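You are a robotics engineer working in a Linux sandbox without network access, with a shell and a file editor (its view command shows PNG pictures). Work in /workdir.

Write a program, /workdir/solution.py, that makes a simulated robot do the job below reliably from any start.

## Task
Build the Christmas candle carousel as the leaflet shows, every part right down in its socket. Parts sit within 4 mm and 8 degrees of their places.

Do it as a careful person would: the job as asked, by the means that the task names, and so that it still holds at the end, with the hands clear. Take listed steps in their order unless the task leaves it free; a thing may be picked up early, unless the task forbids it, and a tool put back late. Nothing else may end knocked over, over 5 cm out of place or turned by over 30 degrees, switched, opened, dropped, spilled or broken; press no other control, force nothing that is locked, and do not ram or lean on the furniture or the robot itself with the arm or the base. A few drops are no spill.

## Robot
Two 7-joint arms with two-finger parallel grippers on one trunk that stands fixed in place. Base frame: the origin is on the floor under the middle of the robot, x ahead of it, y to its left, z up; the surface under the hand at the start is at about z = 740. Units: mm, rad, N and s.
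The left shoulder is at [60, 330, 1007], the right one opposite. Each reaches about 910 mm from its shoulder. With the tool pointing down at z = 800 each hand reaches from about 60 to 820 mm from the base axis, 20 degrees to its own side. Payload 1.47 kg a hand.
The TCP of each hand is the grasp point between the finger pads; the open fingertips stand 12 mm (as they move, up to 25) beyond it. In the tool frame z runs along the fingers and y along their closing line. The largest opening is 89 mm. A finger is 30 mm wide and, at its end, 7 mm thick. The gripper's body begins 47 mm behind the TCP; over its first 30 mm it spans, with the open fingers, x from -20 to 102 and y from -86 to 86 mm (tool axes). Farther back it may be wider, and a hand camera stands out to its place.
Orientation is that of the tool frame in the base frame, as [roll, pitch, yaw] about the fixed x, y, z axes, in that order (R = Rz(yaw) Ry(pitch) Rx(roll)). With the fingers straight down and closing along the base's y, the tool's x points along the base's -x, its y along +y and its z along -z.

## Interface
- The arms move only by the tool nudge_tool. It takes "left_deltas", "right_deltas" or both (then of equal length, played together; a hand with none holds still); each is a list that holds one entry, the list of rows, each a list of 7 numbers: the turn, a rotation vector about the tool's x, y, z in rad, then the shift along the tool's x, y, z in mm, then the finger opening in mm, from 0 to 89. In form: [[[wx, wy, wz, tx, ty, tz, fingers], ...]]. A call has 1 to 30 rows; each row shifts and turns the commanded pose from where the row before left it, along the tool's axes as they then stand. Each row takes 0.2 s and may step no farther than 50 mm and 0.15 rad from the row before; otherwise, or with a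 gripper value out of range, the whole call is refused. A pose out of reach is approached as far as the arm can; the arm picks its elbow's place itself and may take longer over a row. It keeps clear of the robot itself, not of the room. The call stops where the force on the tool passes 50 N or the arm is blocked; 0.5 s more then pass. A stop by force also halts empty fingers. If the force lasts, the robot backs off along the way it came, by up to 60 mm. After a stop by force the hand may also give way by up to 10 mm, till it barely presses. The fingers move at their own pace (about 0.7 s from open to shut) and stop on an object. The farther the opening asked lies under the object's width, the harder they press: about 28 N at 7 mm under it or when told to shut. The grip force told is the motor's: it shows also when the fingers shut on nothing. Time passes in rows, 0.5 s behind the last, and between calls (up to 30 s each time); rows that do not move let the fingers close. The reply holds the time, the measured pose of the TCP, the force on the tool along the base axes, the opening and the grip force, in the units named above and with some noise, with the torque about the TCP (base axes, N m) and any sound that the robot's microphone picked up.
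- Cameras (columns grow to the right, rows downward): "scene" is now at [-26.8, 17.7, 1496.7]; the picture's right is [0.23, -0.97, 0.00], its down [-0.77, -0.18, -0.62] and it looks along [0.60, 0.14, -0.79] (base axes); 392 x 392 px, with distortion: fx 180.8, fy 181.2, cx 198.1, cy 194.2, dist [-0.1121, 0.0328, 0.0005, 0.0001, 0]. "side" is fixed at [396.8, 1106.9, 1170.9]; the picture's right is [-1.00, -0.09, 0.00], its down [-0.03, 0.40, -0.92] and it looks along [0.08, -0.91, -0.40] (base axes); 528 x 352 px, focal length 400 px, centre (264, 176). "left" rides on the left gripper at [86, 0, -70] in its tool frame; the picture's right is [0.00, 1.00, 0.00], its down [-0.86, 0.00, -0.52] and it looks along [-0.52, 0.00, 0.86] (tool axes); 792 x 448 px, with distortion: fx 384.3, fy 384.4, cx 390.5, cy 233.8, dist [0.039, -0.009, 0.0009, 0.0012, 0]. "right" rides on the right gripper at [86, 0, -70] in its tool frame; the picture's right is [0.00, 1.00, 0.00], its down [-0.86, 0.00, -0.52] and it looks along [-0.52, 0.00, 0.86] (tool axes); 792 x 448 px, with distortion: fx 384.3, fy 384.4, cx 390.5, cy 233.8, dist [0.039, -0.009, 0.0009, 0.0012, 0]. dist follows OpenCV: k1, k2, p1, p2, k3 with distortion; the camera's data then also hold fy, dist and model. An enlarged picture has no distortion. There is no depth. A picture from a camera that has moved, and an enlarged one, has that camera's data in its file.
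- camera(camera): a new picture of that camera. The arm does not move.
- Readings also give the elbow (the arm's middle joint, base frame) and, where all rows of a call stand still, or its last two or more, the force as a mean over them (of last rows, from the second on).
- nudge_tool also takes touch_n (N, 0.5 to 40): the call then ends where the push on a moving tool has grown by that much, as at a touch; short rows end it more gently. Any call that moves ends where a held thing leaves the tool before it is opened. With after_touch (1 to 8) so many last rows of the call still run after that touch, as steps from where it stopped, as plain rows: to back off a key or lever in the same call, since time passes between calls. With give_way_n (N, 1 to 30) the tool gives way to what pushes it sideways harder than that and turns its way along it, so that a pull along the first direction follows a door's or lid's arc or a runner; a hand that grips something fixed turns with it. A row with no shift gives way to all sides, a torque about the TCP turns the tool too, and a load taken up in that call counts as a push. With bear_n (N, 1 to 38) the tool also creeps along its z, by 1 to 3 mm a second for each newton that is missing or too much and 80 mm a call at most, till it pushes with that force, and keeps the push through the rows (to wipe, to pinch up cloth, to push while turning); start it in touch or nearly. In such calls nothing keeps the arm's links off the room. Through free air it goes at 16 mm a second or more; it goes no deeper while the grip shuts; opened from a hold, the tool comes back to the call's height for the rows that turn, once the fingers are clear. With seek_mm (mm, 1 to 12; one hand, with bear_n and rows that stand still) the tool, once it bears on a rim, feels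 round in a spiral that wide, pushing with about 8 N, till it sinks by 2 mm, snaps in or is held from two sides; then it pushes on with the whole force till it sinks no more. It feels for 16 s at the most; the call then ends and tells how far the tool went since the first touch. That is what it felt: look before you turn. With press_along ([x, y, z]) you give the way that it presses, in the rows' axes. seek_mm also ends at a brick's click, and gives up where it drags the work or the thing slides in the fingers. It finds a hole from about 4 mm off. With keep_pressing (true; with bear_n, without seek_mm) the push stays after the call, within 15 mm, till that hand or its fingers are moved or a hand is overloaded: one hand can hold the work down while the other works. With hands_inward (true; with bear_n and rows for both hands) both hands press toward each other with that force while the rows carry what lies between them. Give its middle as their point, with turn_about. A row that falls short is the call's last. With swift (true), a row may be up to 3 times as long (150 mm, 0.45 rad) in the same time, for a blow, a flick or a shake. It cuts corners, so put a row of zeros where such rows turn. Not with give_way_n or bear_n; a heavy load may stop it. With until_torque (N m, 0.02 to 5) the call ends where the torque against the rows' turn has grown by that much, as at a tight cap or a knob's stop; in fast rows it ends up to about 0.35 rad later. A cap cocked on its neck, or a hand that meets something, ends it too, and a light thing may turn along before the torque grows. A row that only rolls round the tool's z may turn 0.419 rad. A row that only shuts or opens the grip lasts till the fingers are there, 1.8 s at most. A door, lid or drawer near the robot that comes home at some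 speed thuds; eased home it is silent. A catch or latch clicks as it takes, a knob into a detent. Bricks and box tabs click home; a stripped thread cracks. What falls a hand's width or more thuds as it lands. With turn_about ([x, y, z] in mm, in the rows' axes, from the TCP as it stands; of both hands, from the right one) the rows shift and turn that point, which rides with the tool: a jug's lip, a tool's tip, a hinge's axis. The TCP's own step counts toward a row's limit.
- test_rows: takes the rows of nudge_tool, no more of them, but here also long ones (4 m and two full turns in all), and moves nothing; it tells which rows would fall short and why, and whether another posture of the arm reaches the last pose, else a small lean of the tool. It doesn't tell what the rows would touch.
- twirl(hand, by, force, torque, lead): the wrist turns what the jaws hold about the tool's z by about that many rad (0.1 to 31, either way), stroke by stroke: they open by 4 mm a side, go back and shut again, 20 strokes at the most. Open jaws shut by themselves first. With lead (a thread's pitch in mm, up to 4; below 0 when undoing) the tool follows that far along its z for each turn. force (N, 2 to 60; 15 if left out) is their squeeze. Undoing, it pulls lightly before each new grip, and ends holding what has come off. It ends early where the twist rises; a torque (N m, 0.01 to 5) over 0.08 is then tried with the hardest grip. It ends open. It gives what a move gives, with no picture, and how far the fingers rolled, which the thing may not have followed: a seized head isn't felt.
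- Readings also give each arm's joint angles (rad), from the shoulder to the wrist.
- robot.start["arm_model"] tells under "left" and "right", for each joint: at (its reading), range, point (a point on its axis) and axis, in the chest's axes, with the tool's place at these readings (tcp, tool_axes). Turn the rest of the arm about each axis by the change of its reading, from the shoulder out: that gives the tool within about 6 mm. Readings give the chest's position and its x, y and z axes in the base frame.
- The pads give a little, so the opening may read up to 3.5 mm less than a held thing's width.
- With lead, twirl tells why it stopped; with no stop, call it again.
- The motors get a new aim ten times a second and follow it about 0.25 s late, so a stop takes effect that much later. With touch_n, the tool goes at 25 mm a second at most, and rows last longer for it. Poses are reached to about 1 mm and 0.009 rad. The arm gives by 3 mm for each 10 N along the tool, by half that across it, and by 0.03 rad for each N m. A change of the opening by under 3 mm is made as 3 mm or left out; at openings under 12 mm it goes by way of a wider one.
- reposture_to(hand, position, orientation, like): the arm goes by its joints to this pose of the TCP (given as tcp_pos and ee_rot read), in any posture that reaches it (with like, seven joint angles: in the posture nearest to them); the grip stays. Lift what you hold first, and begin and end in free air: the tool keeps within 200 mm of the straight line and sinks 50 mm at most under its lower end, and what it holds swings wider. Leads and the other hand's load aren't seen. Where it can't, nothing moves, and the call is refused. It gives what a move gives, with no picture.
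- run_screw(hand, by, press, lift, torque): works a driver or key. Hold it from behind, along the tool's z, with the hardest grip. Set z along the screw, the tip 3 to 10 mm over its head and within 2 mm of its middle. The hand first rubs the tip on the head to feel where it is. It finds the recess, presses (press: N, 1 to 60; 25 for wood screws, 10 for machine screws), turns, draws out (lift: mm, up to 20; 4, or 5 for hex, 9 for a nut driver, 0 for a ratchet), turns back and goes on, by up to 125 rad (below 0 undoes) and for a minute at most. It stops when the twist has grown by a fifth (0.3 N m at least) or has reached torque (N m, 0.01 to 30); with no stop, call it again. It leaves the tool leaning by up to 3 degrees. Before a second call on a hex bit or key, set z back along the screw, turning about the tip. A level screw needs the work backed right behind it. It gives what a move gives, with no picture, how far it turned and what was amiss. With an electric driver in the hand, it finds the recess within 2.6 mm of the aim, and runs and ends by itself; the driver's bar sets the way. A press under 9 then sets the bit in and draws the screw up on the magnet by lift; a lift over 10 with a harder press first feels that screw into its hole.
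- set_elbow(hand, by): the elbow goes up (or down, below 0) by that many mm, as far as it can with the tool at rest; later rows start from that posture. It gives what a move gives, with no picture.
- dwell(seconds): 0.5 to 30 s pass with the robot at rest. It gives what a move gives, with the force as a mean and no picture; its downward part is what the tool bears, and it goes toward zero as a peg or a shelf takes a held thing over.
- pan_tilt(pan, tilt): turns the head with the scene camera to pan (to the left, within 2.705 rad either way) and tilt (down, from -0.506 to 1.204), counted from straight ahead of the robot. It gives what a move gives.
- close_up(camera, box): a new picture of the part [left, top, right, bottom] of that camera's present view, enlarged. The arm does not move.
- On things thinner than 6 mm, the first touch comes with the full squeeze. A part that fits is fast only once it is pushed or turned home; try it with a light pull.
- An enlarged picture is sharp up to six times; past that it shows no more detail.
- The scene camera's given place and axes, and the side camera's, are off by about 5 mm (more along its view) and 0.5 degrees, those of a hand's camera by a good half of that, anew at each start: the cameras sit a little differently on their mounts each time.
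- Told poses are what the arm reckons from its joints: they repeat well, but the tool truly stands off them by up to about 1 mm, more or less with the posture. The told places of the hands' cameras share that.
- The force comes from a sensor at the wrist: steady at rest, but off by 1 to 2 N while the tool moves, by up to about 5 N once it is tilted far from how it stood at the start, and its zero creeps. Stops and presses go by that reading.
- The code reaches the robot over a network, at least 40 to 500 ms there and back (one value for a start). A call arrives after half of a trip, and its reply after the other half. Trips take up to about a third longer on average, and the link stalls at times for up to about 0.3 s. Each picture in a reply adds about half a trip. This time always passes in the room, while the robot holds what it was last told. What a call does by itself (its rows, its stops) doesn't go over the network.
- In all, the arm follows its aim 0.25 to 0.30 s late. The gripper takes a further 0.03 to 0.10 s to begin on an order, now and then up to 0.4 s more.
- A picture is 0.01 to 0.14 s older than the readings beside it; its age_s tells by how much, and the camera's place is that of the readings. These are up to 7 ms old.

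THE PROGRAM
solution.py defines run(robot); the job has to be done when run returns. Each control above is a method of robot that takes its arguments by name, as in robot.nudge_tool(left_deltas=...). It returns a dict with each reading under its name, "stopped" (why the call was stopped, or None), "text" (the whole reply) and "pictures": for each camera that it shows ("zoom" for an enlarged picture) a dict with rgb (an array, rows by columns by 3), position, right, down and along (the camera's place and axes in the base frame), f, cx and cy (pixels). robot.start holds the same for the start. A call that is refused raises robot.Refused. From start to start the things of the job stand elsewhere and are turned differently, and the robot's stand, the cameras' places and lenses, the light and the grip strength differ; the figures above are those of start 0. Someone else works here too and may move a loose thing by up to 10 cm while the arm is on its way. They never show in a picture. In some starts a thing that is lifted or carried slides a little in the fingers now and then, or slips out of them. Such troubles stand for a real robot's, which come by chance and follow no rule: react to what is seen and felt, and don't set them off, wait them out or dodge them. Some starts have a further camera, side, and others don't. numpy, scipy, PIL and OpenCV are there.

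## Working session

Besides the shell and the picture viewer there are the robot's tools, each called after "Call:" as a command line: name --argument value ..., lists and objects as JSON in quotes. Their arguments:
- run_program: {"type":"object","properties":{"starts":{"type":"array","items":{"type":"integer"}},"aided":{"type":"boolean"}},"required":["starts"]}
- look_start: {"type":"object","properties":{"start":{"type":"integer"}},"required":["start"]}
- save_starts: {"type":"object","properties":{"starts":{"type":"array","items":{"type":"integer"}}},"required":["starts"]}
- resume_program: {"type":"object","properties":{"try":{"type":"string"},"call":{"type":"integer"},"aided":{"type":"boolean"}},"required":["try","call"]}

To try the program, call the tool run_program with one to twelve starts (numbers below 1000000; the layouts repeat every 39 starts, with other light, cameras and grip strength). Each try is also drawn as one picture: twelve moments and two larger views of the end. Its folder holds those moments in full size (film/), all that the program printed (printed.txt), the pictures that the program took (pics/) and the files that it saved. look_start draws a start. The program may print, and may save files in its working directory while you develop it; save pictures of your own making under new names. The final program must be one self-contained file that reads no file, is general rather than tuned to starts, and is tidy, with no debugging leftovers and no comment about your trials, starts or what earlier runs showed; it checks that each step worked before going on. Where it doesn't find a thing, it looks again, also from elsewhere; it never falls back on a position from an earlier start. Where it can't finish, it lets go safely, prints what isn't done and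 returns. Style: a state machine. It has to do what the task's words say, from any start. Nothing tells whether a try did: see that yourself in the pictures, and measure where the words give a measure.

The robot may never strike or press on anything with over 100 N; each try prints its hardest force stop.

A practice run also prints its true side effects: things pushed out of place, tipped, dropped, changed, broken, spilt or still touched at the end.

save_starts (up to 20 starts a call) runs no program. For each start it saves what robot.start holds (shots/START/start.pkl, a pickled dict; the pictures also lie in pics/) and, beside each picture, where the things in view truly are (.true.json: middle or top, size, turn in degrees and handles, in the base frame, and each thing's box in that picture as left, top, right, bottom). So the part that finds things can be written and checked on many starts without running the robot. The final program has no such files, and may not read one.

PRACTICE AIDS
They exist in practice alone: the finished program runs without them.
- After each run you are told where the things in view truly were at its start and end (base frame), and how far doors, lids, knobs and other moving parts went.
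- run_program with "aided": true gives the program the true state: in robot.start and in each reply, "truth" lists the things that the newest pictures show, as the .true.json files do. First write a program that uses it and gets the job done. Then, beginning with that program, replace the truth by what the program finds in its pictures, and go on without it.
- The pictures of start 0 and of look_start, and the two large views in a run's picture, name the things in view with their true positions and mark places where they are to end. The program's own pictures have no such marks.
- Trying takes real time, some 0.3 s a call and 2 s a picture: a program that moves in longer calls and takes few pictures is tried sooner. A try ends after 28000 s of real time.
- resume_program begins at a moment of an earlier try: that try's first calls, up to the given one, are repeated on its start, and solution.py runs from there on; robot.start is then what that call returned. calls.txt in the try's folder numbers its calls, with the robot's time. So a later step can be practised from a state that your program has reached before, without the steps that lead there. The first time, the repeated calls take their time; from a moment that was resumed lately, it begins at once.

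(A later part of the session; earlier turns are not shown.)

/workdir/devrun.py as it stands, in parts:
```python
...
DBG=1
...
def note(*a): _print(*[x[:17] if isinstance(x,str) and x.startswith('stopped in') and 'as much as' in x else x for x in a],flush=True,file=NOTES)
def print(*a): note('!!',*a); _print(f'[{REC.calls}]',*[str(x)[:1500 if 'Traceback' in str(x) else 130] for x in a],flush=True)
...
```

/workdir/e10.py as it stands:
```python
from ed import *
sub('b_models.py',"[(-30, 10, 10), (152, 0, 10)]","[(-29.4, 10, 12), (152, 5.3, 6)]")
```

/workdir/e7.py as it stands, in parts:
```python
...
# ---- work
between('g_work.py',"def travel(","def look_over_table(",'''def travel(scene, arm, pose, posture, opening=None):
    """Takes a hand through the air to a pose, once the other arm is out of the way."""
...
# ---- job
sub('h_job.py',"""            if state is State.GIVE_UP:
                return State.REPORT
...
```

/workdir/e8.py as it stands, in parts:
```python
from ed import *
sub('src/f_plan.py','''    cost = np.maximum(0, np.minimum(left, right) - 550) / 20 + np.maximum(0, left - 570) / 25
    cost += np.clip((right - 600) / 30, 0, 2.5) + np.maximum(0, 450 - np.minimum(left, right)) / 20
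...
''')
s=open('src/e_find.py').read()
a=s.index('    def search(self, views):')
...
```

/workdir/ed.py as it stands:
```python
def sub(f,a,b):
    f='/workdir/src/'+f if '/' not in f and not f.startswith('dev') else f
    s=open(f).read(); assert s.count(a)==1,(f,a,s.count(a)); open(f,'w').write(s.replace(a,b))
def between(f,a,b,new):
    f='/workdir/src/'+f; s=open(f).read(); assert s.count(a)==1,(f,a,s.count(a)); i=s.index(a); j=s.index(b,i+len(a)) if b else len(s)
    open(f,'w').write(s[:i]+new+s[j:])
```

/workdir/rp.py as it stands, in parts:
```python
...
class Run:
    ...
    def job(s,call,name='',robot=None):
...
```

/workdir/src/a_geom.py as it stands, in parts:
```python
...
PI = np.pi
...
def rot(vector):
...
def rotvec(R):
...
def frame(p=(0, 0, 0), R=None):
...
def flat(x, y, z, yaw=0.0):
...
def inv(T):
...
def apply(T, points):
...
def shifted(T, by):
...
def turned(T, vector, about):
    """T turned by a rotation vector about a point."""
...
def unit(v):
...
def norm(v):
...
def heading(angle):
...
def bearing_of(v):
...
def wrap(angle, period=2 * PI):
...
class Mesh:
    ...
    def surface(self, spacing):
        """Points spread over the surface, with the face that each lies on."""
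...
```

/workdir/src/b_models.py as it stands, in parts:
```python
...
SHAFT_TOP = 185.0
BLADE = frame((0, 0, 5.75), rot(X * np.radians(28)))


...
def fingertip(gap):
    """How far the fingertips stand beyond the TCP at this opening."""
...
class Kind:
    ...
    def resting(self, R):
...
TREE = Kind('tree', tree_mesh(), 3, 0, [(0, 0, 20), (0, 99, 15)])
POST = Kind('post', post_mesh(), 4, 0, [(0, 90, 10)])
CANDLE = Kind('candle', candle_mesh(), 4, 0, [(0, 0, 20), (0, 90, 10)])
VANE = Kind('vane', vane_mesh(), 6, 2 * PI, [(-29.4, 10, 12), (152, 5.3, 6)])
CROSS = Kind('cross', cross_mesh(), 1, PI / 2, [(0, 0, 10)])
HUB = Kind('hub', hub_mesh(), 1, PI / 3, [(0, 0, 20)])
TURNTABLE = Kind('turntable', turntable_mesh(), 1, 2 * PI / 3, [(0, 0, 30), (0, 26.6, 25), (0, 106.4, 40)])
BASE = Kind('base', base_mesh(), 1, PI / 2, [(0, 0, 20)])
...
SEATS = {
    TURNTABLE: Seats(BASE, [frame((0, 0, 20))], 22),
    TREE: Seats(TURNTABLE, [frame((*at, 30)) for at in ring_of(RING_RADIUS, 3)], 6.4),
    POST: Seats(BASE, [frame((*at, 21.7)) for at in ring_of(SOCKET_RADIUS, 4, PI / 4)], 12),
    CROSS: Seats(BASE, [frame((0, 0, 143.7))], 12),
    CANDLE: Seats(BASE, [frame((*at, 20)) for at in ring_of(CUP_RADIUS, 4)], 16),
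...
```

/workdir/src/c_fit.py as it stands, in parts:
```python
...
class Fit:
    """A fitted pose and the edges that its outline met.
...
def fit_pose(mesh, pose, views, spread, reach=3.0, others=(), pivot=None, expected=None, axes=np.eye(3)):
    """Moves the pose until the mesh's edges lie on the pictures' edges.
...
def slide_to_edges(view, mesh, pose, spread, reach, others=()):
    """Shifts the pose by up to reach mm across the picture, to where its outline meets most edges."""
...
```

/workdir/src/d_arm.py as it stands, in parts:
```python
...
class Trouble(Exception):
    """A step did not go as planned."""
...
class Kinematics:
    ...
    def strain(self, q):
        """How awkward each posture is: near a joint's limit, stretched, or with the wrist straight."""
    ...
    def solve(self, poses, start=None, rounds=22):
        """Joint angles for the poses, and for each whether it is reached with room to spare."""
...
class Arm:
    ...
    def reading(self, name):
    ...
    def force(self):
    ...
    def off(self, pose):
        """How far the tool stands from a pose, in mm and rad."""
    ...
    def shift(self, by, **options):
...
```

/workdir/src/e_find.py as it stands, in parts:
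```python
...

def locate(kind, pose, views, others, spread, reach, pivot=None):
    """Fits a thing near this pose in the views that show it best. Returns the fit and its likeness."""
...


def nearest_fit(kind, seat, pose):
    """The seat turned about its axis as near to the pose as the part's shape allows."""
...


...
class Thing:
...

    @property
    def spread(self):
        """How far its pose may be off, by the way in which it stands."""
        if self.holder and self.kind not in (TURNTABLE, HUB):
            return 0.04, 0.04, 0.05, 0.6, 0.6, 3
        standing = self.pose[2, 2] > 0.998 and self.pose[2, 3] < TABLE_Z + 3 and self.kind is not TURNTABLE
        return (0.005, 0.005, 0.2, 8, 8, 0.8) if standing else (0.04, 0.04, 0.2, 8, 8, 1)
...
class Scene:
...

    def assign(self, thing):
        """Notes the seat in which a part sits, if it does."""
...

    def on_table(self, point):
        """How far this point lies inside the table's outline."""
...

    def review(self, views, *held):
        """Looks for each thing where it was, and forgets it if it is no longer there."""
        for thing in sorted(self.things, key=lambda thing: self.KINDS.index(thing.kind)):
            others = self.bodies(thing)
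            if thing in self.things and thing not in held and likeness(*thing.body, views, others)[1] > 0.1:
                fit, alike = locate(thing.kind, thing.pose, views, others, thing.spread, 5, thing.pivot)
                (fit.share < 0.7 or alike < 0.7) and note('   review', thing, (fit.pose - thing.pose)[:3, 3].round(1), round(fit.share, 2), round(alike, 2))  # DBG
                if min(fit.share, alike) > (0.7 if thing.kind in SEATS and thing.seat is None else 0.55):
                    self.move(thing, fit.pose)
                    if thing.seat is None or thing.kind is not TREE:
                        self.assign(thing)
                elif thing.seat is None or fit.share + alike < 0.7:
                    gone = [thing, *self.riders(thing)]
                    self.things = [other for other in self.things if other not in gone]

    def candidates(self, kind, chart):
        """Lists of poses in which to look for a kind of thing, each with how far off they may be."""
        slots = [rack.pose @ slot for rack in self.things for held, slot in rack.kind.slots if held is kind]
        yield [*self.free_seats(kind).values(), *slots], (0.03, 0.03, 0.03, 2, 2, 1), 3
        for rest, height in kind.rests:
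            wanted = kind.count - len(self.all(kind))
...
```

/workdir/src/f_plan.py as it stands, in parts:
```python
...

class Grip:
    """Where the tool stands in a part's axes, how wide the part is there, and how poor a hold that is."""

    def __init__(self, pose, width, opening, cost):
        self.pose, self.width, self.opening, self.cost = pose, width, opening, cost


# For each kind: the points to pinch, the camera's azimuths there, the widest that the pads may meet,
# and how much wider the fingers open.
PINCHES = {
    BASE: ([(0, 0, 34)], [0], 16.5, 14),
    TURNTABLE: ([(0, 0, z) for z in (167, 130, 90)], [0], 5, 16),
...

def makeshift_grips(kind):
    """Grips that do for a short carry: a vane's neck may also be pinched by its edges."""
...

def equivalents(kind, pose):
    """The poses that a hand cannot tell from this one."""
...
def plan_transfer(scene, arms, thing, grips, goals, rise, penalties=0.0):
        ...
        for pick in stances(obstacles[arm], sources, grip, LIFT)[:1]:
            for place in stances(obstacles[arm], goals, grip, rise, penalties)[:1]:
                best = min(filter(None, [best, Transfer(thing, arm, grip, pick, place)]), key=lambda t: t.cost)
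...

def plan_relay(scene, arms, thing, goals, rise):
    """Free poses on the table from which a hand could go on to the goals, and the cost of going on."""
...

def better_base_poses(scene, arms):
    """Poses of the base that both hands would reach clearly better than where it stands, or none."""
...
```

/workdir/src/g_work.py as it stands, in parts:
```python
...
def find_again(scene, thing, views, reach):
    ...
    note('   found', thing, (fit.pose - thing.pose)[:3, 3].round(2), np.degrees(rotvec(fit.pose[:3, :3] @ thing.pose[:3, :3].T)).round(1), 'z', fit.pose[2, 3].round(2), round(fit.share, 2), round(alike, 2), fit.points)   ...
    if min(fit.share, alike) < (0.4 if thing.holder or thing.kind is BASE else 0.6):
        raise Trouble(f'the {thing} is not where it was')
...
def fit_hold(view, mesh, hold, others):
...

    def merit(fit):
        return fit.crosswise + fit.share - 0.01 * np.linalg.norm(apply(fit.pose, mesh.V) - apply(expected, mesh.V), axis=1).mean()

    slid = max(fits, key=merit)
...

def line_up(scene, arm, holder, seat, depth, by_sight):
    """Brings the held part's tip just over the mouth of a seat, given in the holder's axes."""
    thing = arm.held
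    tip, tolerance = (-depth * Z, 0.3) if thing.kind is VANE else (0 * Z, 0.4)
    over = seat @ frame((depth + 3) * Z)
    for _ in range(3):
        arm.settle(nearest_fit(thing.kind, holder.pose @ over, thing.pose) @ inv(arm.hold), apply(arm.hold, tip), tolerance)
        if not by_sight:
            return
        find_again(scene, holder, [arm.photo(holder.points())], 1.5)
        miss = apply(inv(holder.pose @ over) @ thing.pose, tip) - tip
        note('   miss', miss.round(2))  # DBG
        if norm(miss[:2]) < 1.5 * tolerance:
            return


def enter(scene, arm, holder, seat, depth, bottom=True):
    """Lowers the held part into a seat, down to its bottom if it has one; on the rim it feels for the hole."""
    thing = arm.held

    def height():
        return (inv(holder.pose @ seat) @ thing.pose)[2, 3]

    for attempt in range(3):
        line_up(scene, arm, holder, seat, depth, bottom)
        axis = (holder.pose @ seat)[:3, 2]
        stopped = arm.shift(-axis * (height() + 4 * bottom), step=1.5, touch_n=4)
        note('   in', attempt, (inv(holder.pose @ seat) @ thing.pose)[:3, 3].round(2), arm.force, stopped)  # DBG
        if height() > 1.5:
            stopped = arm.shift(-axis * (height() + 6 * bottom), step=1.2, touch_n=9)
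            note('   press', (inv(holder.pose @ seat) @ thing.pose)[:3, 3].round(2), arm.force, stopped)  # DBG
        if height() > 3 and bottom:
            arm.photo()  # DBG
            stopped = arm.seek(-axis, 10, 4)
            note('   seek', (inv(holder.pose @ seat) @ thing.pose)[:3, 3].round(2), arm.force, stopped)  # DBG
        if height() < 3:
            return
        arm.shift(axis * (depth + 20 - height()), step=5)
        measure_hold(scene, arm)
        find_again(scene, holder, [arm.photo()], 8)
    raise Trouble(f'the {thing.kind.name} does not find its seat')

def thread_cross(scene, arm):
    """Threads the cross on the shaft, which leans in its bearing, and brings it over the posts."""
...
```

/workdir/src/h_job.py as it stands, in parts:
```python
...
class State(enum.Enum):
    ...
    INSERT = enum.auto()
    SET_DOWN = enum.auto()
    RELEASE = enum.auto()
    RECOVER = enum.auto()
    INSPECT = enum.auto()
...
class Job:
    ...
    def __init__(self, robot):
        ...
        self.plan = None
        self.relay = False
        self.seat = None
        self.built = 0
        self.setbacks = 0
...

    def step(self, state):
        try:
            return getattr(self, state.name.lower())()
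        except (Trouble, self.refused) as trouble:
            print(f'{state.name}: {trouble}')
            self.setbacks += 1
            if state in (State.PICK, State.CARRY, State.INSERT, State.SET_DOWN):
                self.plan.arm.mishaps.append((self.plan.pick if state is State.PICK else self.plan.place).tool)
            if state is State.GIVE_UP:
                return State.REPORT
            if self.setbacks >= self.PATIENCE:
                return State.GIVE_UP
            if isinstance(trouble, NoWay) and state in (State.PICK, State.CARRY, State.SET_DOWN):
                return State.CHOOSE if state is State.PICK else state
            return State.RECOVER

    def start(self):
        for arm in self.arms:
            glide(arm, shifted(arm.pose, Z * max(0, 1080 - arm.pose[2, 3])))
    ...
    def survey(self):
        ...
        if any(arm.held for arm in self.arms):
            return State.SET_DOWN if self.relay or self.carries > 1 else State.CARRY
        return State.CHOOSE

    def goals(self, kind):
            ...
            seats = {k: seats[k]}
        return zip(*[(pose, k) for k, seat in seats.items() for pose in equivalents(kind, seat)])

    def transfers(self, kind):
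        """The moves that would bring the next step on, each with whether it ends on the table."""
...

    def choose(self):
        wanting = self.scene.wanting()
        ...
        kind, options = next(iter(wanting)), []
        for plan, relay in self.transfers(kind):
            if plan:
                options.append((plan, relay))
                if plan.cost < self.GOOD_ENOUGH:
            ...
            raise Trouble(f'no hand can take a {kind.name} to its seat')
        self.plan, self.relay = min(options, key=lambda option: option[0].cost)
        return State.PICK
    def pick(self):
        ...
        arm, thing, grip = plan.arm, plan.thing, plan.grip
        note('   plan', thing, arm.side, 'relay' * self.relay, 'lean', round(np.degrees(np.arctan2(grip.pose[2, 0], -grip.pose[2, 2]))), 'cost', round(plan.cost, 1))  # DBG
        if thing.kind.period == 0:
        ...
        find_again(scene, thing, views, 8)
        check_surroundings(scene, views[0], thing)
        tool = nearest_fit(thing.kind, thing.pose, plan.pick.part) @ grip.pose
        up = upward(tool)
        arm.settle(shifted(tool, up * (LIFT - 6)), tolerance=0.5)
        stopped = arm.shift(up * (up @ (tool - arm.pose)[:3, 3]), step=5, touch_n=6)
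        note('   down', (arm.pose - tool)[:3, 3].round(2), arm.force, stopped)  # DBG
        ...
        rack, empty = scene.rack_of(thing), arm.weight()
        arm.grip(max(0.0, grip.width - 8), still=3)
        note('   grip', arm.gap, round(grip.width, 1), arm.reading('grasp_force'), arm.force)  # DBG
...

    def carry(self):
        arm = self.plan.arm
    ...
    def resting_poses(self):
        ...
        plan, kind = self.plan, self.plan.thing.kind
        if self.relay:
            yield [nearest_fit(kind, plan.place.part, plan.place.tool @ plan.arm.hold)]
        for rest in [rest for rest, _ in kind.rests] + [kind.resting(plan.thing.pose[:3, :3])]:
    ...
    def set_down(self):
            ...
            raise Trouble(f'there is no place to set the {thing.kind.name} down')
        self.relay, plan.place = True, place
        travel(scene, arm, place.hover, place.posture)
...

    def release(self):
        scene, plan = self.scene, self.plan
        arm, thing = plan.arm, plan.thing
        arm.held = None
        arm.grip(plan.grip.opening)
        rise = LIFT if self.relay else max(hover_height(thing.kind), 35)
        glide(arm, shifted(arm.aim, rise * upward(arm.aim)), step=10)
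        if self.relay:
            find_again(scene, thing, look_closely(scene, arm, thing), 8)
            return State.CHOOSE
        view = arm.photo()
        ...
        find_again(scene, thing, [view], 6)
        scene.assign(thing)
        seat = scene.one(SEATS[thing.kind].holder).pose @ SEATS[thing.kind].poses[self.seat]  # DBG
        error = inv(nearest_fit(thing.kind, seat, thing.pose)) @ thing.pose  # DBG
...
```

View /workdir/tmp/m.png

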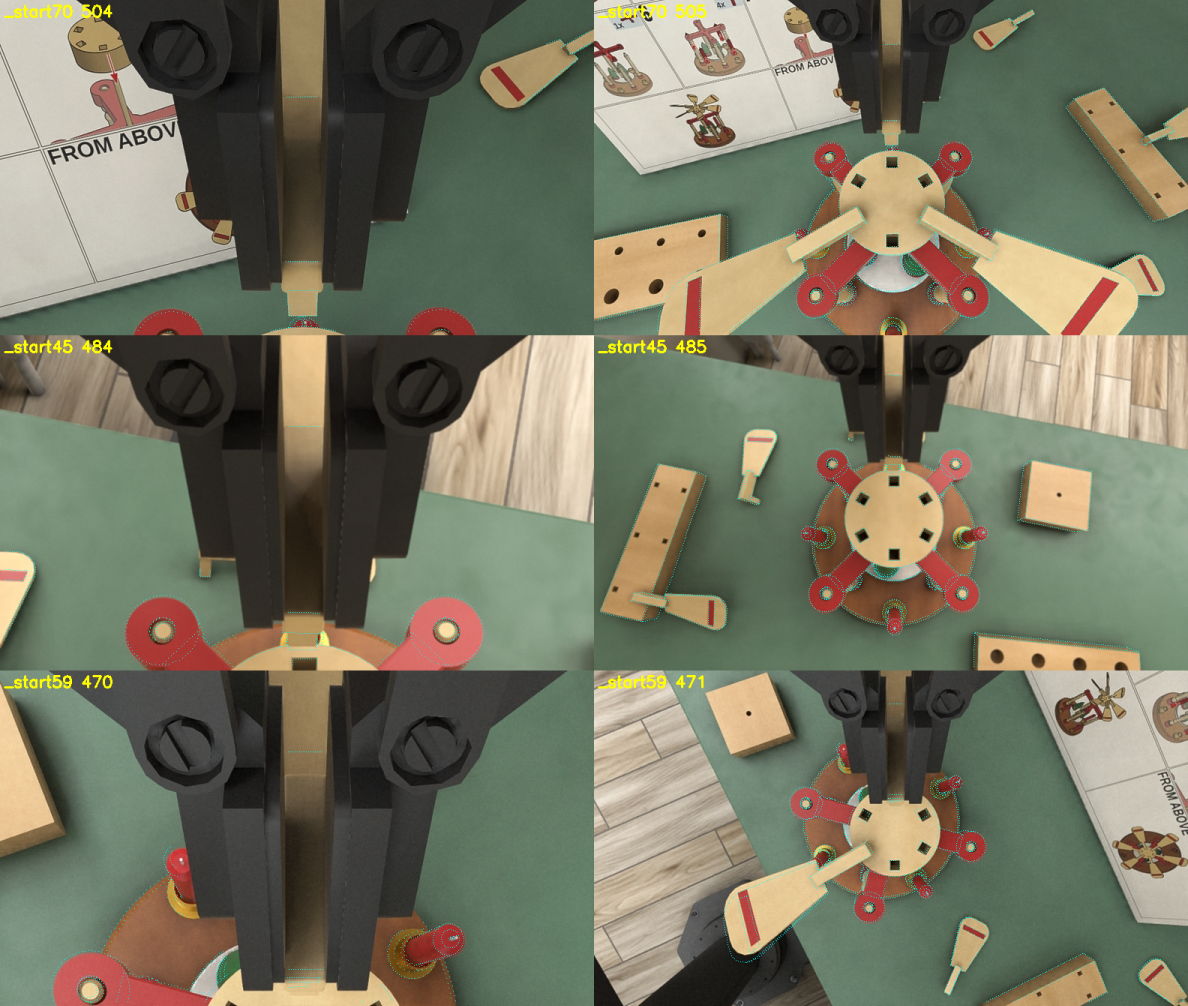

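```bash
cd /workdir && for r in runs/025_*; do awk -v r=${r#runs/025_start} '/^\[[0-9]+\]/{c=$1; s=$2} /plan /{p=$2" lean "$(NF-2)} /^   (press|seek|in [12])/{print r,c,p,$0}' $r/notes.txt; done | sed 's/  */ /g; s/stopped.*/S/' | cut -c1-110 | awk '{k=$1$2; if(k!=l){printf "\n%s %s %s %s:",$1,$2,$3,$5; l=k}; $1=$2=$3=$4=$5=""; s=$0; sub(/\] \[.*/,"]",s); printf "%s",s}' | sed 's/  */ /g' | cut -c1-230
```

```text
41 [347] candle -10: press [ 0.64 -0.16 0.02]
41 [485] vane -20: press [ 0.46 -1.7 -1.57]
41 [744] vane 20: press [ 0.65 -1.3 11.49] seek [1.91 5.3 6.88] in 1 [-0.46 -0.37 1.51] press [-1.04 -1.32 0.21]
45 [240] post 10: press [0.95 0.29 8.4 ] seek [ 1.66 -1.47 -2.47]
45 [632] vane 0: press [-0.94 -1.37 -1.41]
47 [257] tree 60: press [-0.01 -0.47 5.83] seek [6.69 3.77 3.92] in 1 [ 0.42 -0.2 5.47] press [0.59 0.42 5.33] seek [-3.5 4.32 2.48]
56 [165] post 10: press [ 1.53 -0.74 -0.03]
56 [358] candle -10: press [ 0.55 -0.24 14.19] seek [ 0.58 10.11 -0.57]
56 [512] vane 30: press [ 1.91 1.14 14.6 ] seek [ 0.88 3.87 13.82] in 1 [ 1.19 0.32 15.8 ] press [ 1.02 0.42 14.95] seek [-3.86 -0.56 14.44] in 2 [0.72 0.26 3.12] press [1.83 1.37 2.14]
56 [724] vane 0: press [-0.95 -1.1 11.21] seek [ 0.45 -3.72 -2.33]
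58 [533] vane 30: press [ 1.13 -0.01 6.49] seek [2.8 5.93 0.07]
59 [359] candle -10: press [ 0.57 -0.04 13.75] seek [-0. -0.93 -0.26]
59 [469] vane 30: press [ 1.07 -0.32 9.51] seek [5.38 1.47 7.89] in 1 [ 0.3 -0.38 10.56] press [ 0.75 -1.14 9.88] seek [ 4.61 -2.56 8.45] in 2 [-0.97 -0.59 16.95] press [-0.87 -0.57 16.58] seek [-0.46 -0.04 15.76]
59 [530] vane 30: press [-0.89 -2.64 16.03] seek [-0.55 -1.61 15.2 ] in 1 [ 0.46 -0.66 -1.88]
74 [401] candle -10: press [ 0.42 -0.04 14.08] seek [ 0.65 0.5 -0.11]
76 [407] candle -10: press [ 0.18 -0.71 -0.21]
```

```bash
cd /workdir && cp -r src tmp/src_ctx6 && for k in turntable tree post cross candle hub vane; do echo -n "$k: "; cat runs/025_*/notes.txt | awk -v k=$k '/plan /{p=$2} /^   in 0/&&p==k{s=$0; gsub(/[\[\]]/," ",s); split(s,a," "); if(a[5]<3){n++; h[n]=a[5]; if($0~/None/)no++}} END{asort(h); print n,"nostop",no+0,"h",h[1],h[int(n/10)+1],h[int(n/2)],h[n]}'; done; grep -h seated runs/025_*/notes.txt | awk '{s=$0; gsub(/[\[\]]/," ",s); split(s,a," "); d=sqrt(a[4]^2+a[5]^2+a[6]^2); r=sqrt(a[7]^2+a[8]^2+a[9]^2); if(d>m[a[2]])m[a[2]]=d; if(r>q[a[2]])q[a[2]]=r} END{for(k in m)print k,m[k],q[k]}'
```

```text
turntable: 13 nostop 0 h -0.23 0.04 0.18 0.84
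tree: 35 nostop 12 h -2.79 -2.55 -1.78 1.26
post: 42 nostop 0 h -0.84 -0.64 -0.17 0.55
cross: 22 nostop 11 h -0.81 -0.45 0.07 0.7
candle: 40 nostop 0 h -0.35 -0.24 0.02 0.52
hub: 12 nostop 0 h -0.79 -0.68 -0.35 -0.05
vane: 52 nostop 19 h -2.56 -1.71 -1.11 0.53
cross 0.997046 0.678233
vane 1.78846 3.3541
hub 5.63662 5.70175
turntable 1.7724 3.08058
candle 1.98839 1.20416
tree 1.66556 2.1587
post 1.07541 0.509902
```

```bash
cd /workdir && cat > e11.py <<'E'
from ed import *
# ---- models
sub('b_models.py',"""BLADE = frame((0, 0, 5.75), rot(X * np.radians(28)))
""","""NECK = 5.8 * Z
BLADE = frame(NECK, rot(X * np.radians(28)))
""")
# ---- finding
between('e_find.py','def locate(kind','def nearest_fit','''def both_ways_up(pose):
    """A vane lying pin down and pin up with its blade where this pose has it; the two look much alike."""
    blade = NECK + 65 * X
    place = flat(*apply(pose, blade)[:2], TABLE_Z, bearing_of(pose[:3, 0]))
    return [place @ shifted(rest, -apply(rest, blade) * [1, 1, 0]) for rest, _ in VANE.rests]


def locate(kind, pose, views, others, spread, reach, pivot=None):
    """Fits a thing near this pose in the views that show it best. Returns the fit and its likeness."""
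    amounts = [likeness(kind.mesh, pose, [view], others)[1] for view in views]
    best = [views[k] for k in np.argsort(amounts)[::-1][:3] if amounts[k] > max(0.4 * max(amounts), 0.02)]
    if not best:
        return Fit(pose), 0.0
    poses, fits = [pose], []
    if kind is VANE and apply(pose, kind.mesh.V)[:, 2].min() < TABLE_Z + 6:
        poses, spread = both_ways_up(pose), (0.015, 0.015, 0.2, 8, 8, 0.5)
    for pose in poses:
        start = slide_to_edges(best[0], kind.mesh, pose, spread, reach, others)
        if kind in (HUB, TURNTABLE):
            starts = [start]
            if kind is TURNTABLE:
                starts += [turned(T, tilt * heading(k * PI / 3), apply(T, 12 * Z))
                           for T, tilt in ((pose, 0.07), (start, 0.04)) for k in range(6)]
            rough = [fit_pose(kind.mesh, T, best, spread, 4, others, pivot, pose) for T in starts]
            start = pose = best_spin(kind, max(rough, key=lambda fit: fit.share).pose, best, others)
        fits += [fit_pose(kind.mesh, T, best, spread, width, others, pivot, pose)
                 for T, width in ((pose, 2.5), (start, 0.6 * reach + 1))]
    fit = max(fits, key=lambda fit: fit.share)
    return fit, likeness(kind.mesh, fit.pose, best, others)[0]


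''')
sub('e_find.py',"""        if self.holder and self.kind not in (TURNTABLE, HUB):
            return 0.04, 0.04, 0.05, 0.6, 0.6, 3
""","""        if self.holder and self.kind not in (TURNTABLE, HUB):
            return (0.02, 0.02, 0.05, 2, 2, 3) if self.kind is CROSS else (0.04, 0.04, 0.05, 0.6, 0.6, 3)
""")
sub('e_find.py',"""    @property
    def body(self):""","""    @property
    def pin_up(self):
        return self.kind is VANE and self.pose[2, 2] < 0

    @property
    def body(self):""")
between('e_find.py','    def assign(self','    def on_table','''    def assign(self, thing, slack=1.0):
        """Notes the seat in which a part sits, if it does."""
        thing.holder, thing.seat = None, None
        for k, seat in self.free_seats(thing.kind).items():
            distance, angle = misfit(thing.kind, seat, thing.pose)
            if distance < 3.2 * slack and angle < 0.11 * slack:
                thing.holder, thing.seat = self.one(SEATS[thing.kind].holder), k

    def built_over(self, thing):
        """Whether other parts keep this one from being taken out again."""
        return bool(self.riders(thing)) or thing.kind in (POST, TREE) and any(t.holder for t in self.all(CROSS))

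''')
between('e_find.py','    def review(self','    def candidates','''    def review(self, views, *held):
        """Looks for each thing where it was, and forgets it if it is no longer there."""
        for thing in sorted(self.things, key=lambda thing: self.KINDS.index(thing.kind)):
            others, seated = self.bodies(thing), thing.holder is not None
            if thing not in self.things or thing in held or likeness(*thing.body, views, others)[1] < 0.1:
                continue
            fit, alike = locate(thing.kind, thing.pose, views, others, thing.spread, 5, thing.pivot)
            (fit.share < 0.7 or alike < 0.7) and note('   review', thing, (fit.pose - thing.pose)[:3, 3].round(1), round(fit.share, 2), round(alike, 2))  # DBG
            if min(fit.share, alike) > (0.7 if thing.kind in SEATS else 0.55):
                before = thing.pose
                self.move(thing, fit.pose)
                if not self.built_over(thing):
                    self.assign(thing, 1.25 if seated else 1)
                if seated and thing.holder and thing.kind not in (TURNTABLE, CROSS, HUB):
                    thing.pose = before
            elif not seated or fit.share + alike < 0.7:
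                gone = [thing, *self.riders(thing)]
                self.things = [other for other in self.things if other not in gone]

''')
# ---- planning
between('f_plan.py','class Grip:','# For each kind','''class Grip:
    """Where the tool stands in a part's axes, how wide the part is there, and how poor a hold that is.

    then is the grip that comes of this one when the fingers shut: a part that is pinched askew rolls.
    """

    def __init__(self, pose, width, opening, cost, then=None):
        self.pose, self.width, self.opening, self.cost, self.then = pose, width, opening, cost, then or self


''')
between('f_plan.py','def makeshift_grips','def equivalents','''def best_first(grips):
    return sorted(grips, key=lambda grip: grip.cost)


def fitting_grips(kind):
    """The grips for fitting a part in; those are poor in which it hides its tip or its seat from the camera."""
    def blind(grip):
        camera = apply(grip.pose, (86, 0, -70))[0]
        return kind is VANE and camera > -48 or kind is TREE and camera < 20

    return best_first(Grip(grip.pose, grip.width, grip.opening, grip.cost + 6 * blind(grip)) for grip in grips_of(kind))


def askew(grip, roll, pin_up):
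    """A grip on a vane's neck that is taken up with the fingers rolled about the neck."""
    square_on = turned(grip.pose, X * PI * pin_up, NECK)
    pose = turned(square_on, X * np.radians(roll), NECK)
    neck = VANE.mesh.surface(1)[0]
    _, y, z = apply(inv(pose), neck[neck[:, 0] < 29]).T
    width = 2 * np.abs(y[z < fingertip(grip.width) + 1]).max()
    cost = grip.cost + 0.5 + (roll / 35) ** 4
    return Grip(pose, width, width + 8, cost, Grip(square_on, grip.width, width + 8, cost))


def carrying_grips(thing):
    """The grips that do for a short carry from one place on the table to another."""
    grips = grips_of(thing.kind)
    if thing.kind is not VANE:
        return grips
    rolled = [askew(grip, roll, thing.pin_up) for grip in grips for roll in (-15, 15, 30, 42)]
    return best_first(rolled if thing.pin_up else grips + rolled)


def flipping_grips():
    """The grips on a vane that lies pin up in which the fingers point well toward its blade."""
    return best_first(askew(grip, roll, True) for grip in grips_of(VANE) for roll in (15, 28)
                      if grip.pose[0, 0] < 0 and 0.45 < grip.pose[0, 2] < 0.75)


''')
sub('f_plan.py',"""            for place in stances(obstacles[arm], goals, grip, rise, penalties)[:1]:""",
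"""            for place in stances(obstacles[arm], goals, grip.then, rise, penalties)[:1]:""")
between('f_plan.py','def plan_relay','def better_base_poses','''def plan_relay(scene, arms, thing, grips, goals, rise):
    """Poses in which to set a thing down so that a hand can go on to the goals, and the cost of going on."""
    kind = thing.kind
    rest = kind.rests[int(thing.pin_up)][0]
    poses = table_poses(scene, arms, thing, rest)
    costs = np.full(len(poses), np.inf)
    for arm in arms if poses else ():
        obstacles, useful = Obstacles(scene, arm, thing), 0
        for grip in grips:
            for place in stances(obstacles, goals, grip.then, rise)[:1]:
                picks = stances(obstacles, poses, grip, LIFT, best_only=False)
                useful += bool(picks)
                for pick in picks:
                    costs[pick.index] = min(costs[pick.index], grip.cost + pick.cost + place.cost)
            if useful == 3:
                break
    if kind.period == 0 and rest[2, 2] > 0.999 or kind in (HUB, TURNTABLE):
        costs = np.repeat(costs.reshape(-1, 12).min(1), 12)
    if thing.pin_up:
        poses = [pose @ inv(rest) @ kind.resting(rot(X * PI)) for pose in poses]
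    return [shifted(pose, 2 * Z) for pose, cost in zip(poses, costs) if cost < np.inf], costs[costs < np.inf]


def on_blade_poses(scene, arms, thing):
    """Poses in which a vane stands on its blade's tip, leaning over a free place where it can lie pin down."""
    standing = shifted(VANE.resting(rot(Y * np.radians(70))), (85, 0, 3))
    return [flat(*pose[:2, 3], TABLE_Z, bearing_of(pose[:3, 0])) @ standing
            for pose in table_poses(scene, arms, thing, VANE.rests[0][0])]


def swing_down(stance):
    """The tool's track that lays a standing vane down, dragging its tip a little, and the vane's last pose."""
    pinch = NECK + 9 * X
    start, ahead = apply(stance.part, pinch), unit(stance.part[:3, 0] * [1, 1, 0])
    across, length = np.cross(Z, ahead), 90.0
    first, last = np.arccos(-stance.part[2, 0]), np.radians(78)
    track = []
    for share in np.linspace(0, 1, 9):
        angle = first + share * (last - first)
        back = length * (np.sin(angle) - np.sin(first)) + 25 * np.sqrt(share)
        down = length * (np.cos(first) - np.cos(angle)) + 3
        track.append(shifted(turned(stance.tool, across * share * np.radians(55), start), -back * ahead - down * Z))
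    lying = turned(stance.part, -across * (last - first), start)
    return np.array(track), shifted(lying, apply(track[-1] @ inv(stance.tool), start) - start)


def plan_flip(scene, arms, arm, grip):
    """The best stance from which to swing the held vane down, or None."""
    obstacles, options = Obstacles(scene, arm, arm.held), []
    for stance in stances(obstacles, on_blade_poses(scene, arms, arm.held), grip, LIFT, best_only=False):
        track, postures = swing_down(stance)[0], [stance.posture]
        for pose in track:
            (posture,), (reached,) = arm.kinematics.solve([pose], postures[-1:], rounds=10)
            if not reached or np.abs(posture - postures[-1]).max() > 0.5:
                break
            postures.append(posture)
        else:
            room = min(obstacles.hand(track, grip.opening).min(), obstacles.room(np.array(postures)).min())
            if room > 10:
                options.append((stance.cost + arm.kinematics.strain(np.array(postures)).max() + 30 / room, stance))
    return min(options, key=lambda option: option[0])[1] if options else None


''')
# ---- work
sub('g_work.py',"""    if min(fit.share, alike) < (0.4 if thing.holder or thing.kind is BASE else 0.6):""",
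"""    if min(fit.share, alike) < (0.4 if thing.holder or thing.kind in (BASE, TREE) else 0.6):""")
sub('g_work.py',"""    def merit(fit):
        return fit.crosswise + fit.share - 0.01 * np.linalg.norm(apply(fit.pose, mesh.V) - apply(expected, mesh.V), axis=1).mean()
""","""    def merit(other):
        moved = np.linalg.norm(apply(other.pose, mesh.V) - apply(expected, mesh.V), axis=1).mean()
        return (other.crosswise + other.share) * min(1, other.points / max(0.9 * fit.points, 60)) - 0.01 * moved
""")
between('g_work.py','def line_up','def thread_cross','''def line_up(scene, arm, holder, seat, depth, by_sight):
    """Brings the held part's tip just over the mouth of a seat, given in the holder's axes."""
    thing = arm.held
    tip, tolerance = (-depth * Z, 0.3) if thing.kind is VANE else (0 * Z, 0.4)
    over = seat @ frame((depth + 3) * Z)
    for _ in range(3):
        goal = nearest_fit(thing.kind, holder.pose @ over, thing.pose)
        arm.settle(goal @ inv(arm.hold), apply(arm.hold, tip), tolerance)
        if not by_sight:
            return
        find_again(scene, holder, [arm.photo(holder.points())], 1.5)
        miss = apply(inv(holder.pose @ over) @ thing.pose, tip) - tip
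        note('   miss', miss.round(2))  # DBG
        if norm(miss[:2]) < 1.5 * tolerance:
            return


def enter(scene, arm, holder, seat, depth, bottom=True):
    """Lowers the held part into a seat, down to its bottom if it has one.

    After landing on the rim it tries again a little nearer to the camera and farther from it, as that is
    the way in which the camera errs. In the base, which stands firm, it first feels for the hole.
    """
    thing = arm.held

    def height():
        return (inv(holder.pose @ seat) @ thing.pose)[2, 3]

    for aside in (0, 1.5, -1.5):
        sight = unit(arm.pose[:3, 0] @ holder.pose[:3, :3] * [1, 1, 0])
        line_up(scene, arm, holder, shifted(seat, aside * sight), depth, bottom)
        axis = (holder.pose @ seat)[:3, 2]
        stopped = arm.shift(-axis * (height() + 8 * bottom), step=1.5, touch_n=4)
        note('   in', aside, (inv(holder.pose @ seat) @ thing.pose)[:3, 3].round(2), arm.force, stopped)  # DBG
        if height() > 1.5:
            stopped = arm.shift(-axis * (height() + 8 * bottom), step=1.2, touch_n=9)
            note('   press', (inv(holder.pose @ seat) @ thing.pose)[:3, 3].round(2), arm.force, stopped)  # DBG
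        if height() > 3 and thing.kind in (TURNTABLE, POST, CANDLE):
            arm.photo()  # DBG
            arm.seek(-axis, 10, 4)
            note('   seek', (inv(holder.pose @ seat) @ thing.pose)[:3, 3].round(2), arm.force, stopped)  # DBG
        if height() < 3 and (stopped or not bottom):
            return
        arm.photo()  # DBG
        arm.shift(axis * (depth + 20 - height()), step=5)
        measure_hold(scene, arm)
        find_again(scene, holder, [arm.photo()], 8)
    raise Trouble(f'the {thing.kind.name} does not find its seat')


''')
# ---- job
sub('h_job.py',"""    SET_DOWN = enum.auto()
""","""    SET_DOWN = enum.auto()
    FLIP = enum.auto()
""")
sub('h_job.py',"""        self.relay = False
        self.seat = None
""","""        self.errand = None
        self.seat = None
""")
between('h_job.py','    def step(self','    def start(self','''    def step(self, state):
        try:
            return getattr(self, state.name.lower())()
        except (Trouble, self.refused) as trouble:
            print(f'{state.name}: {trouble}')
            self.setbacks += 1
            carrying = state in (State.CARRY, State.SET_DOWN, State.FLIP)
            if carrying or state in (State.PICK, State.INSERT):
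                self.plan.arm.mishaps.append((self.plan.pick if state is State.PICK else self.plan.place).tool)
            if state is State.GIVE_UP:
                return State.REPORT
            if self.setbacks >= self.PATIENCE:
                return State.GIVE_UP
            if isinstance(trouble, NoWay) and (carrying or state is State.PICK):
                return state if carrying else State.CHOOSE
            return State.RECOVER

''')
sub('h_job.py',"""            return State.SET_DOWN if self.relay or self.carries > 1 else State.CARRY
""","""            return State.CARRY if self.errand is State.CARRY and self.carries < 2 else State.SET_DOWN
""")
between('h_job.py','    def transfers(self','    def choose','''    def next_stage(self, thing):
        """The grips, goal poses and approach height for what is to be done with a part next, and the state for it."""
        if thing.pin_up:
            return flipping_grips(), on_blade_poses(self.scene, self.arms, thing), LIFT, State.FLIP
        return fitting_grips(thing.kind), self.goals(thing.kind)[0], hover_height(thing.kind), State.CARRY

    def transfers(self, kind):
        """The moves that would bring the next step on, each with the state that follows the pick."""
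        scene, arms = self.scene, self.arms
        base = scene.one(BASE)
        if not scene.riders(base):
            for pose in better_base_poses(scene, arms)[:1]:
                yield plan_transfer(scene, arms, base, grips_of(BASE), equivalents(BASE, pose), LIFT), State.SET_DOWN
        stages = [(thing, *self.next_stage(thing)) for thing in scene.loose(kind)]
        for thing, grips, goals, rise, errand in stages:
            if goals:
                yield plan_transfer(scene, arms, thing, grips, goals, rise), errand
        for thing, grips, goals, rise, _ in stages:
            poses, costs = plan_relay(scene, arms, thing, grips, goals, rise)
            if poses:
                yield plan_transfer(scene, arms, thing, carrying_grips(thing), poses, LIFT, costs), State.SET_DOWN

''')
sub('h_job.py',"""        return zip(*[(pose, k) for k, seat in seats.items() for pose in equivalents(kind, seat)])
""","""        return list(zip(*[(pose, k) for k, seat in seats.items() for pose in equivalents(kind, seat)]))
""")
sub('h_job.py',"""        for plan, relay in self.transfers(kind):
            if plan:
                options.append((plan, relay))""","""        for plan, errand in self.transfers(kind):
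            if plan:
                options.append((plan, errand))""")
sub('h_job.py',"self.plan, self.relay = min(","self.plan, self.errand = min(")
sub('h_job.py',"'relay' * self.relay,","self.errand.name, round(grip.width, 1),")
sub('h_job.py',"""        check_surroundings(scene, views[0], thing)
        tool =""","""        check_surroundings(scene, views[0], thing)
        if misfit(thing.kind, thing.pose, plan.pick.part)[1] > 0.5:
            self.setbacks += 1
            return State.CHOOSE
        tool =""")
between('h_job.py',"        arm.grip(max(0.0, grip.width - 8)","    def carry(self",'''        arm.grip(max(0.0, grip.then.width - 8), still=3)
        note('   grip', arm.gap, round(grip.width, 1), arm.reading('grasp_force'), arm.force)  # DBG
        if not grip.then.width - 4 < arm.gap < grip.width + 2.5:
            raise Trouble(f'the fingers did not shut on the {thing}')
        error = inv(arm.pose) @ tool
        centred = frame(error[:3, 3] * [1, 0, 1], rot(Y * rotvec(error[:3, :3])))
        rolled = inv(grip.then.pose) @ grip.pose if arm.gap < grip.then.width + 2.5 else np.eye(4)
        arm.held, arm.hold, arm.width = thing, centred @ rolled @ inv(tool) @ thing.pose, min(arm.gap, grip.then.width)
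        lifted = shifted(arm.aim, up * LIFT)
        if rack:
            draw_from_rack(arm, rack, empty)
        glide(arm, lifted, step=8)
        note('   lifted', arm.gap, arm.force, round(-empty - arm.force[2], 1))  # DBG
        if grip.then is grip:
            measure_hold(scene, arm)
        else:  # DBG
            arm.photo()  # DBG
        self.carries = 0
        return self.errand

    def present_grip(self):
        planned = self.plan.grip.then
        return Grip(inv(self.plan.arm.hold), planned.width, planned.opening, 0)

    def place_for(self, poses, rise):
        """The best way to bring the held part to one of these poses as it sits in the fingers, or None."""
        obstacles = Obstacles(self.scene, self.plan.arm, self.plan.thing)
        found = stances(obstacles, poses, self.present_grip(), rise, margin=0.6) if poses else []
        return next(iter(found), None)

''')
sub('h_job.py',"""        if self.relay:
            yield [nearest_fit""","""        if self.errand is State.SET_DOWN:
            yield [nearest_fit""")
sub('h_job.py',"self.relay, plan.place = True, place","self.errand, plan.place = State.SET_DOWN, place")
sub('h_job.py',"""    def release(self):
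        scene, plan = self.scene, self.plan
        arm, thing = plan.arm, plan.thing
        arm.held = None
        arm.grip(plan.grip.opening)
        rise = LIFT if self.relay else max(hover_height(thing.kind), 35)
        glide(arm, shifted(arm.aim, rise * upward(arm.aim)), step=10)
        if self.relay:
            find_again(scene, thing, look_closely(scene, arm, thing), 8)
""","""    def flip(self):
        \"\"\"Stands a vane on its blade and draws it down, so that it swings between the pads until it lies pin down.\"\"\"
        scene, plan, arm = self.scene, self.plan, self.plan.arm
        place = plan_flip(scene, self.arms, arm, self.present_grip())
        if place is None:
            self.setbacks += 1
            return State.SET_DOWN
        plan.place = place
        travel(scene, arm, place.hover, place.posture)
        arm.photo()  # DBG
        track, lying = swing_down(place)
        stopped = arm.move(*track, step=6, turn=0.05, touch_n=14)
        note('   swung', arm.gap, arm.force, arm.off(track[-1]), stopped)  # DBG
        arm.photo()  # DBG
        plan.thing.pose = lying
        return State.RELEASE

    def release(self):
        scene, plan = self.scene, self.plan
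        arm, thing, built_in = plan.arm, plan.thing, self.errand is State.CARRY
        arm.held = None
        arm.grip(plan.grip.opening)
        rise = max(hover_height(thing.kind), 35) if built_in else LIFT
        glide(arm, shifted(arm.aim, rise * upward(arm.aim)), step=10)
        if not built_in:
            find_again(scene, thing, look_closely(scene, arm, thing), 12)
""")
sub('h_job.py',"""            self.relay = False
            self.set_down()""","""            self.errand = None
            self.set_down()""")
sub('h_job.py',"        scene.assign(thing)\n","        scene.assign(thing, 1.25 if thing.kind is HUB else 1)\n")
E
python e11.py && python build.py final && grep -h "seated hub" runs/025_*/notes.txt | head -13
```

```text
2204 lines
   seated hub 0 [ 0.05  0.92 -0.26] [-0.3 -0.7 -0. ]
   seated hub 0 [ 0.16 -0.85  0.03] [ 0.2  0.  -0. ]
   seated hub 0 [ 0.66 -0.79  0.33] [-0.2  0.2  0. ]
   seated hub 0 [1.42 1.13 0.2 ] [-0.5  0.4  0. ]
   seated hub 0 [ 0.61 -0.99  0.37] [-0.4  0.4  0. ]
   seated hub 0 [1.09 0.43 0.01] [-0.5  0.2  0. ]
   seated hub None [-2.83 -3.85 -2.99] [ 4.5 -3.5  0.1]
   seated hub 0 [ 0.15 -0.19  0.19] [-0.2  0.4  0. ]
   seated hub 0 [ 1.21  0.16 -0.38] [ 0.1  0.4 -0. ]
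   seated hub 0 [ 0.21 -0.85  0.03] [-0.3 -0.3 -0. ]
   seated hub 0 [0.18 0.92 0.11] [-0.3 -0.3 -0. ]
   seated hub 0 [ 0.32  0.56 -0.14] [-0.   0.1  0. ]
```

```bash
cd /workdir && cat > dry.py <<'E'
"""dry.py RUN[:call][:flip] ... plan the job offline with perfect execution"""
from rp import *
import time
def lean(g): return round(np.degrees(np.arctan2(g.pose[2,0],abs(g.pose[2,2]))))
def dry(job,tag):
    sc=job.scene; out=[]; t0=time.time(); job.setbacks=0
    for a in job.arms: a.mishaps=[]; a.held=None
    for n in range(45):
        try: st=job.choose()
        except Trouble as e: out.append('FAIL '+str(e)+str([str(t) for t in sc.loose(next(iter(sc.wanting())))])); break
        if st is not State.PICK: break
        p=job.plan; t=p.thing; s=f'{t.kind.name[:3]}{p.arm.side[0].upper()}{lean(p.grip.then)}'
        if job.errand is State.CARRY:
            t.pose=p.place.part; sc.assign(t); assert t.holder
        elif job.errand is State.FLIP:
            p.arm.held=t; p.arm.hold=inv(p.grip.then.pose); pl=plan_flip(sc,job.arms,p.arm,job.present_grip()); p.arm.held=None
            if pl is None: out.append('NOFLIP'); break
            t.pose=both_ways_up(swing_down(pl)[1])[0]; s='FLIP-'+s+str(pl.posture.round(1))
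        else:
            s='~'+s+(f'w{p.grip.width:.0f}' if p.grip.then is not p.grip else ''); up=t.pin_up
            sc.move(t,both_ways_up(p.place.part)[int(up)] if t.kind is VANE else shifted(p.place.part,-Z*(apply(p.place.part,t.kind.mesh.V)[:,2].min()-740)))
        out.append(s+(f'({p.cost:.0f})' if p.cost>5.5 else ''))
    print(tag,f'{time.time()-t0:.0f}s',' '.join(out),flush=True)
if __name__=='__main__':
  for a in sys.argv[1:]:
    r,*o=a.split(':'); R=Run(r); c=int(o[0]) if o and o[0] else [p[0] for p in R.points if p[1]=='CHOOSE'][0]; job=R.job(c,'CHOOSE')
    for t in job.scene.loose(VANE):
        if not job.scene.rack_of(t) and t.pose[2,3]<760: t.pose=both_ways_up(t.pose)[int(len(o)>1)]
    dry(job,a)
E
(python dry.py 025_start74:478:f 025_start48 025_start59 025_start70 > tmp/a.txt 2>&1 &  python dry.py 025_start41:557:f 025_start54 025_start47 025_start56 > tmp/b.txt 2>&1; wait); cat tmp/a.txt tmp/b.txt
```

```text
025_start74:478:f 28s FLIP-vanR30[ 0.4  0.8 -0.1  1.6 -0.7  2.   2.6] vanR10 ~vanR0w16 FLIP-vanR30[-0.   1.   0.1  1.2  1.1  1.7 -2.3] vanL0 FAIL no hand can take a vane to its seat['vane at [767, -265, 749]', 'vane at [586, -261, 749]', 'vane at [800, 77, 749]', 'vane at [906, -178, 749]']
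025_start48 36s turL10 treL-20 treL-20 treL-20 posL0 posL0 posL0 posL10 croL0 canL-10 canL-20 canL-10 canL-10 hubL0 vanL10 vanR-10 vanR0 vanR0 vanR-10 ~vanL0w11 vanL0
025_start59 72s ~basL0 turL0 treL-20 treL-20 treL-20 posL-10 posL-10 posL10 posL10 croL0 canL-10 canL-10 canL-10 canL-20 hubL20 vanL-10 vanL0 ~vanR-10 vanL10 ~vanR-10 vanL0 ~vanR10(7) vanL0 ~vanR-10w11(15) vanL0(11)
025_start70 34s turR0 treR-20 treR-20 treL-20 posR-10 posL0 posL10 posL0 croL0 canL-10 canL-20 canL-10 canL-10 hubR0 vanR10 vanR10 vanR10 vanR0 vanR0 ~vanR0(6) vanL0
025_start41:557:f 5s FLIP-vanR30[-0.2  0.7  0.1  1.7  1.3  1.4 -2.4] vanR0(6) FAIL no hand can take a vane to its seat['vane at [455, -319, 749]']
025_start54 38s ~basL0 turL0 treR-20 treL-20 treR-20 posL20 posL20 posL10 posL10 croL0 canL0 canL-10 canL-10 canL-20 hubR10 vanR10 vanR-10 vanR-10 ~vanR20w13(7) vanL0 ~vanR20w11(7) vanL0 ~vanR-30w11(8) vanL0
025_start47 48s ~basL0 turL0 treR-30 treL-20 ~treR45(8) treL-20 posL20 posL20 posL10 posL10 croL0 canL0 canL-10 canL-20 canL-20 hubR10 vanR10 vanR-20 ~vanR10 vanL0 ~vanR-10(7) vanL0 ~vanR10w11(6) vanL0 ~vanR-30w21(10) vanL0
025_start56 76s ~basL0 turL0 treR-45(7) treL-20 treL-20 posL-10 posL10 posL10 posL10 croL0 canL0 canL-20 canL-10 canL-20 hubL10 vanR10 vanL10 vanL0 ~vanR-10(6) vanL0 ~vanR-10(6) vanL0 ~vanR-10(12) vanL0(11)
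```

```bash
cd /workdir && cat > t36.py <<'E'
from dry import *
for r in sys.argv[1:]:
    R=Run(r); c=[p[0] for p in R.points if p[1]=='CHOOSE' and not any(t.holder for t in R.job(p[0],'CHOOSE').scene.all(VANE))][-1]; job=R.job(c,'CHOOSE'); sc=job.scene
    hub=sc.one(HUB); print(r,hub,[round(float(d[0])) for d in distances(job.arms,hub.pose[None,:2,3])])
    for k,seat in sc.free_seats(VANE).items():
        o=[]
        for arm in job.arms:
            ob=Obstacles(sc,arm); best=None
            for g in fitting_grips(VANE):
                if best and g.cost>best[0]: break
                for s in stances(ob,[seat],g,38)[:1]:
                    if not best or g.cost+s.cost<best[0]: best=(round(g.cost+s.cost,1),lean(g),round(g.pose[0,0]),s.posture[[3,6]].round(1))
            o.append((round(np.degrees(wrap(bearing_of(seat[:3,0])-bearing_of(hub.pose[:3,3]-arm.kinematics.shoulder)))),best))
        print('  ',k,*o)
    print(job.arms[0].kinematics.limits.T)
E
python t36.py 025_start59 025_start56 | sed 's/np.float64//g;s/array//g'
cat > t37.py <<'E'
from dry import *
R=Run('025_start41'); job=R.job(557,'CHOOSE'); sc=job.scene
t=min(sc.loose(VANE),key=lambda t:norm(t.middle[:2]-(455,-319))); t.pose=both_ways_up(t.pose)[1]
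g,goals,rise,_=job.next_stage(t); print(len(g),len(goals),[(lean(x.then),round(x.width)) for x in g][:30])
poses,costs=plan_relay(sc,job.arms,t,g,goals,rise); print(len(poses),costs.round(1)[:10])
cg=carrying_grips(t); ob=Obstacles(sc,job.arms[1],t)
print(len(cg),sum(bool(stances(ob,[t.pose],x,LIFT)) for x in cg[:400]))
if poses: print(poses[0], sum(bool(stances(ob,poses,x.then,LIFT)) for x in cg[:100]))
E
python t37.py
```

```text
025_start59 hub at [630, 236, 940] [577, 803]
   0 (75, ((2.5), 10, -1, ([ 1.3, -2. ]))) (21, None)
   1 (135, ((2.3), 10, -1, ([ 1.7, -0.9]))) (81, None)
   2 (-165, ((2.3), 10, -1, ([1.8, 0.3]))) (141, ((9.8), 30, -1, ([0.6, 0.9])))
   3 (-105, ((2.4), 10, -1, ([1.5, 1.5]))) (-159, ((8.6), 30, -1, ([ 1.1, -0.5])))
   4 (-45, ((2.6), 10, -1, ([1. , 2.4]))) (-99, None)
   5 (15, ((3.1), 0, -1, ([ 1.3, -2.9]))) (-39, None)
[[-3.05 -2.02 -3.05 -0.05 -3.05 -1.66 -3.05]
 [ 3.05  2.06  3.05  3.16  3.05  3.11  3.05]]
025_start56 hub at [614, 154, 941] [581, 736]
   0 (88, ((2.4), 10, -1, ([ 1.4, -1.8]))) (29, None)
   1 (148, ((2.3), 10, -1, ([ 1.7, -0.7]))) (89, None)
   2 (-152, ((2.3), 10, -1, ([1.8, 0.6]))) (149, ((4.1), 10, -1, ([0.6, 0.6])))
   3 (-92, ((2.4), 10, -1, ([1.4, 1.7]))) (-151, ((3.8), 10, -1, ([ 0.6, -0.6])))
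   4 (-32, ((2.6), 0, -1, ([1.3, 2.6]))) (-91, None)
   5 (28, ((2.7), 0, -1, ([ 1.2, -2.7]))) (-31, None)
[[-3.05 -2.02 -3.05 -0.05 -3.05 -1.66 -3.05]
 [ 3.05  2.06  3.05  3.16  3.05  3.11  3.05]]
44 72 [(30, 16), (30, 16), (30, 16), (30, 16), (30, 16), (30, 16), (30, 16), (30, 16), (30, 16), (30, 23), (30, 16), (30, 23), (30, 23), (30, 16), (30, 23), (30, 23), (30, 23), (30, 23), (45, 16), (30, 23), (30, 23), (45, 16), (30, 23), (30, 16), (45, 16), (30, 23), (45, 16), (45, 16), (45, 16), (45, 16)]
50 [3.1 3.1 3.6 3.1 3.1 3.1 3.3 3.1 3.1 3.1]
924 0
[[   1.      0.      0.    372.6 ]
 [  -0.     -1.     -0.   -178.69]
 [  -0.      0.     -1.    758.97]
 [   0.      0.      0.      1.  ]] 60
```

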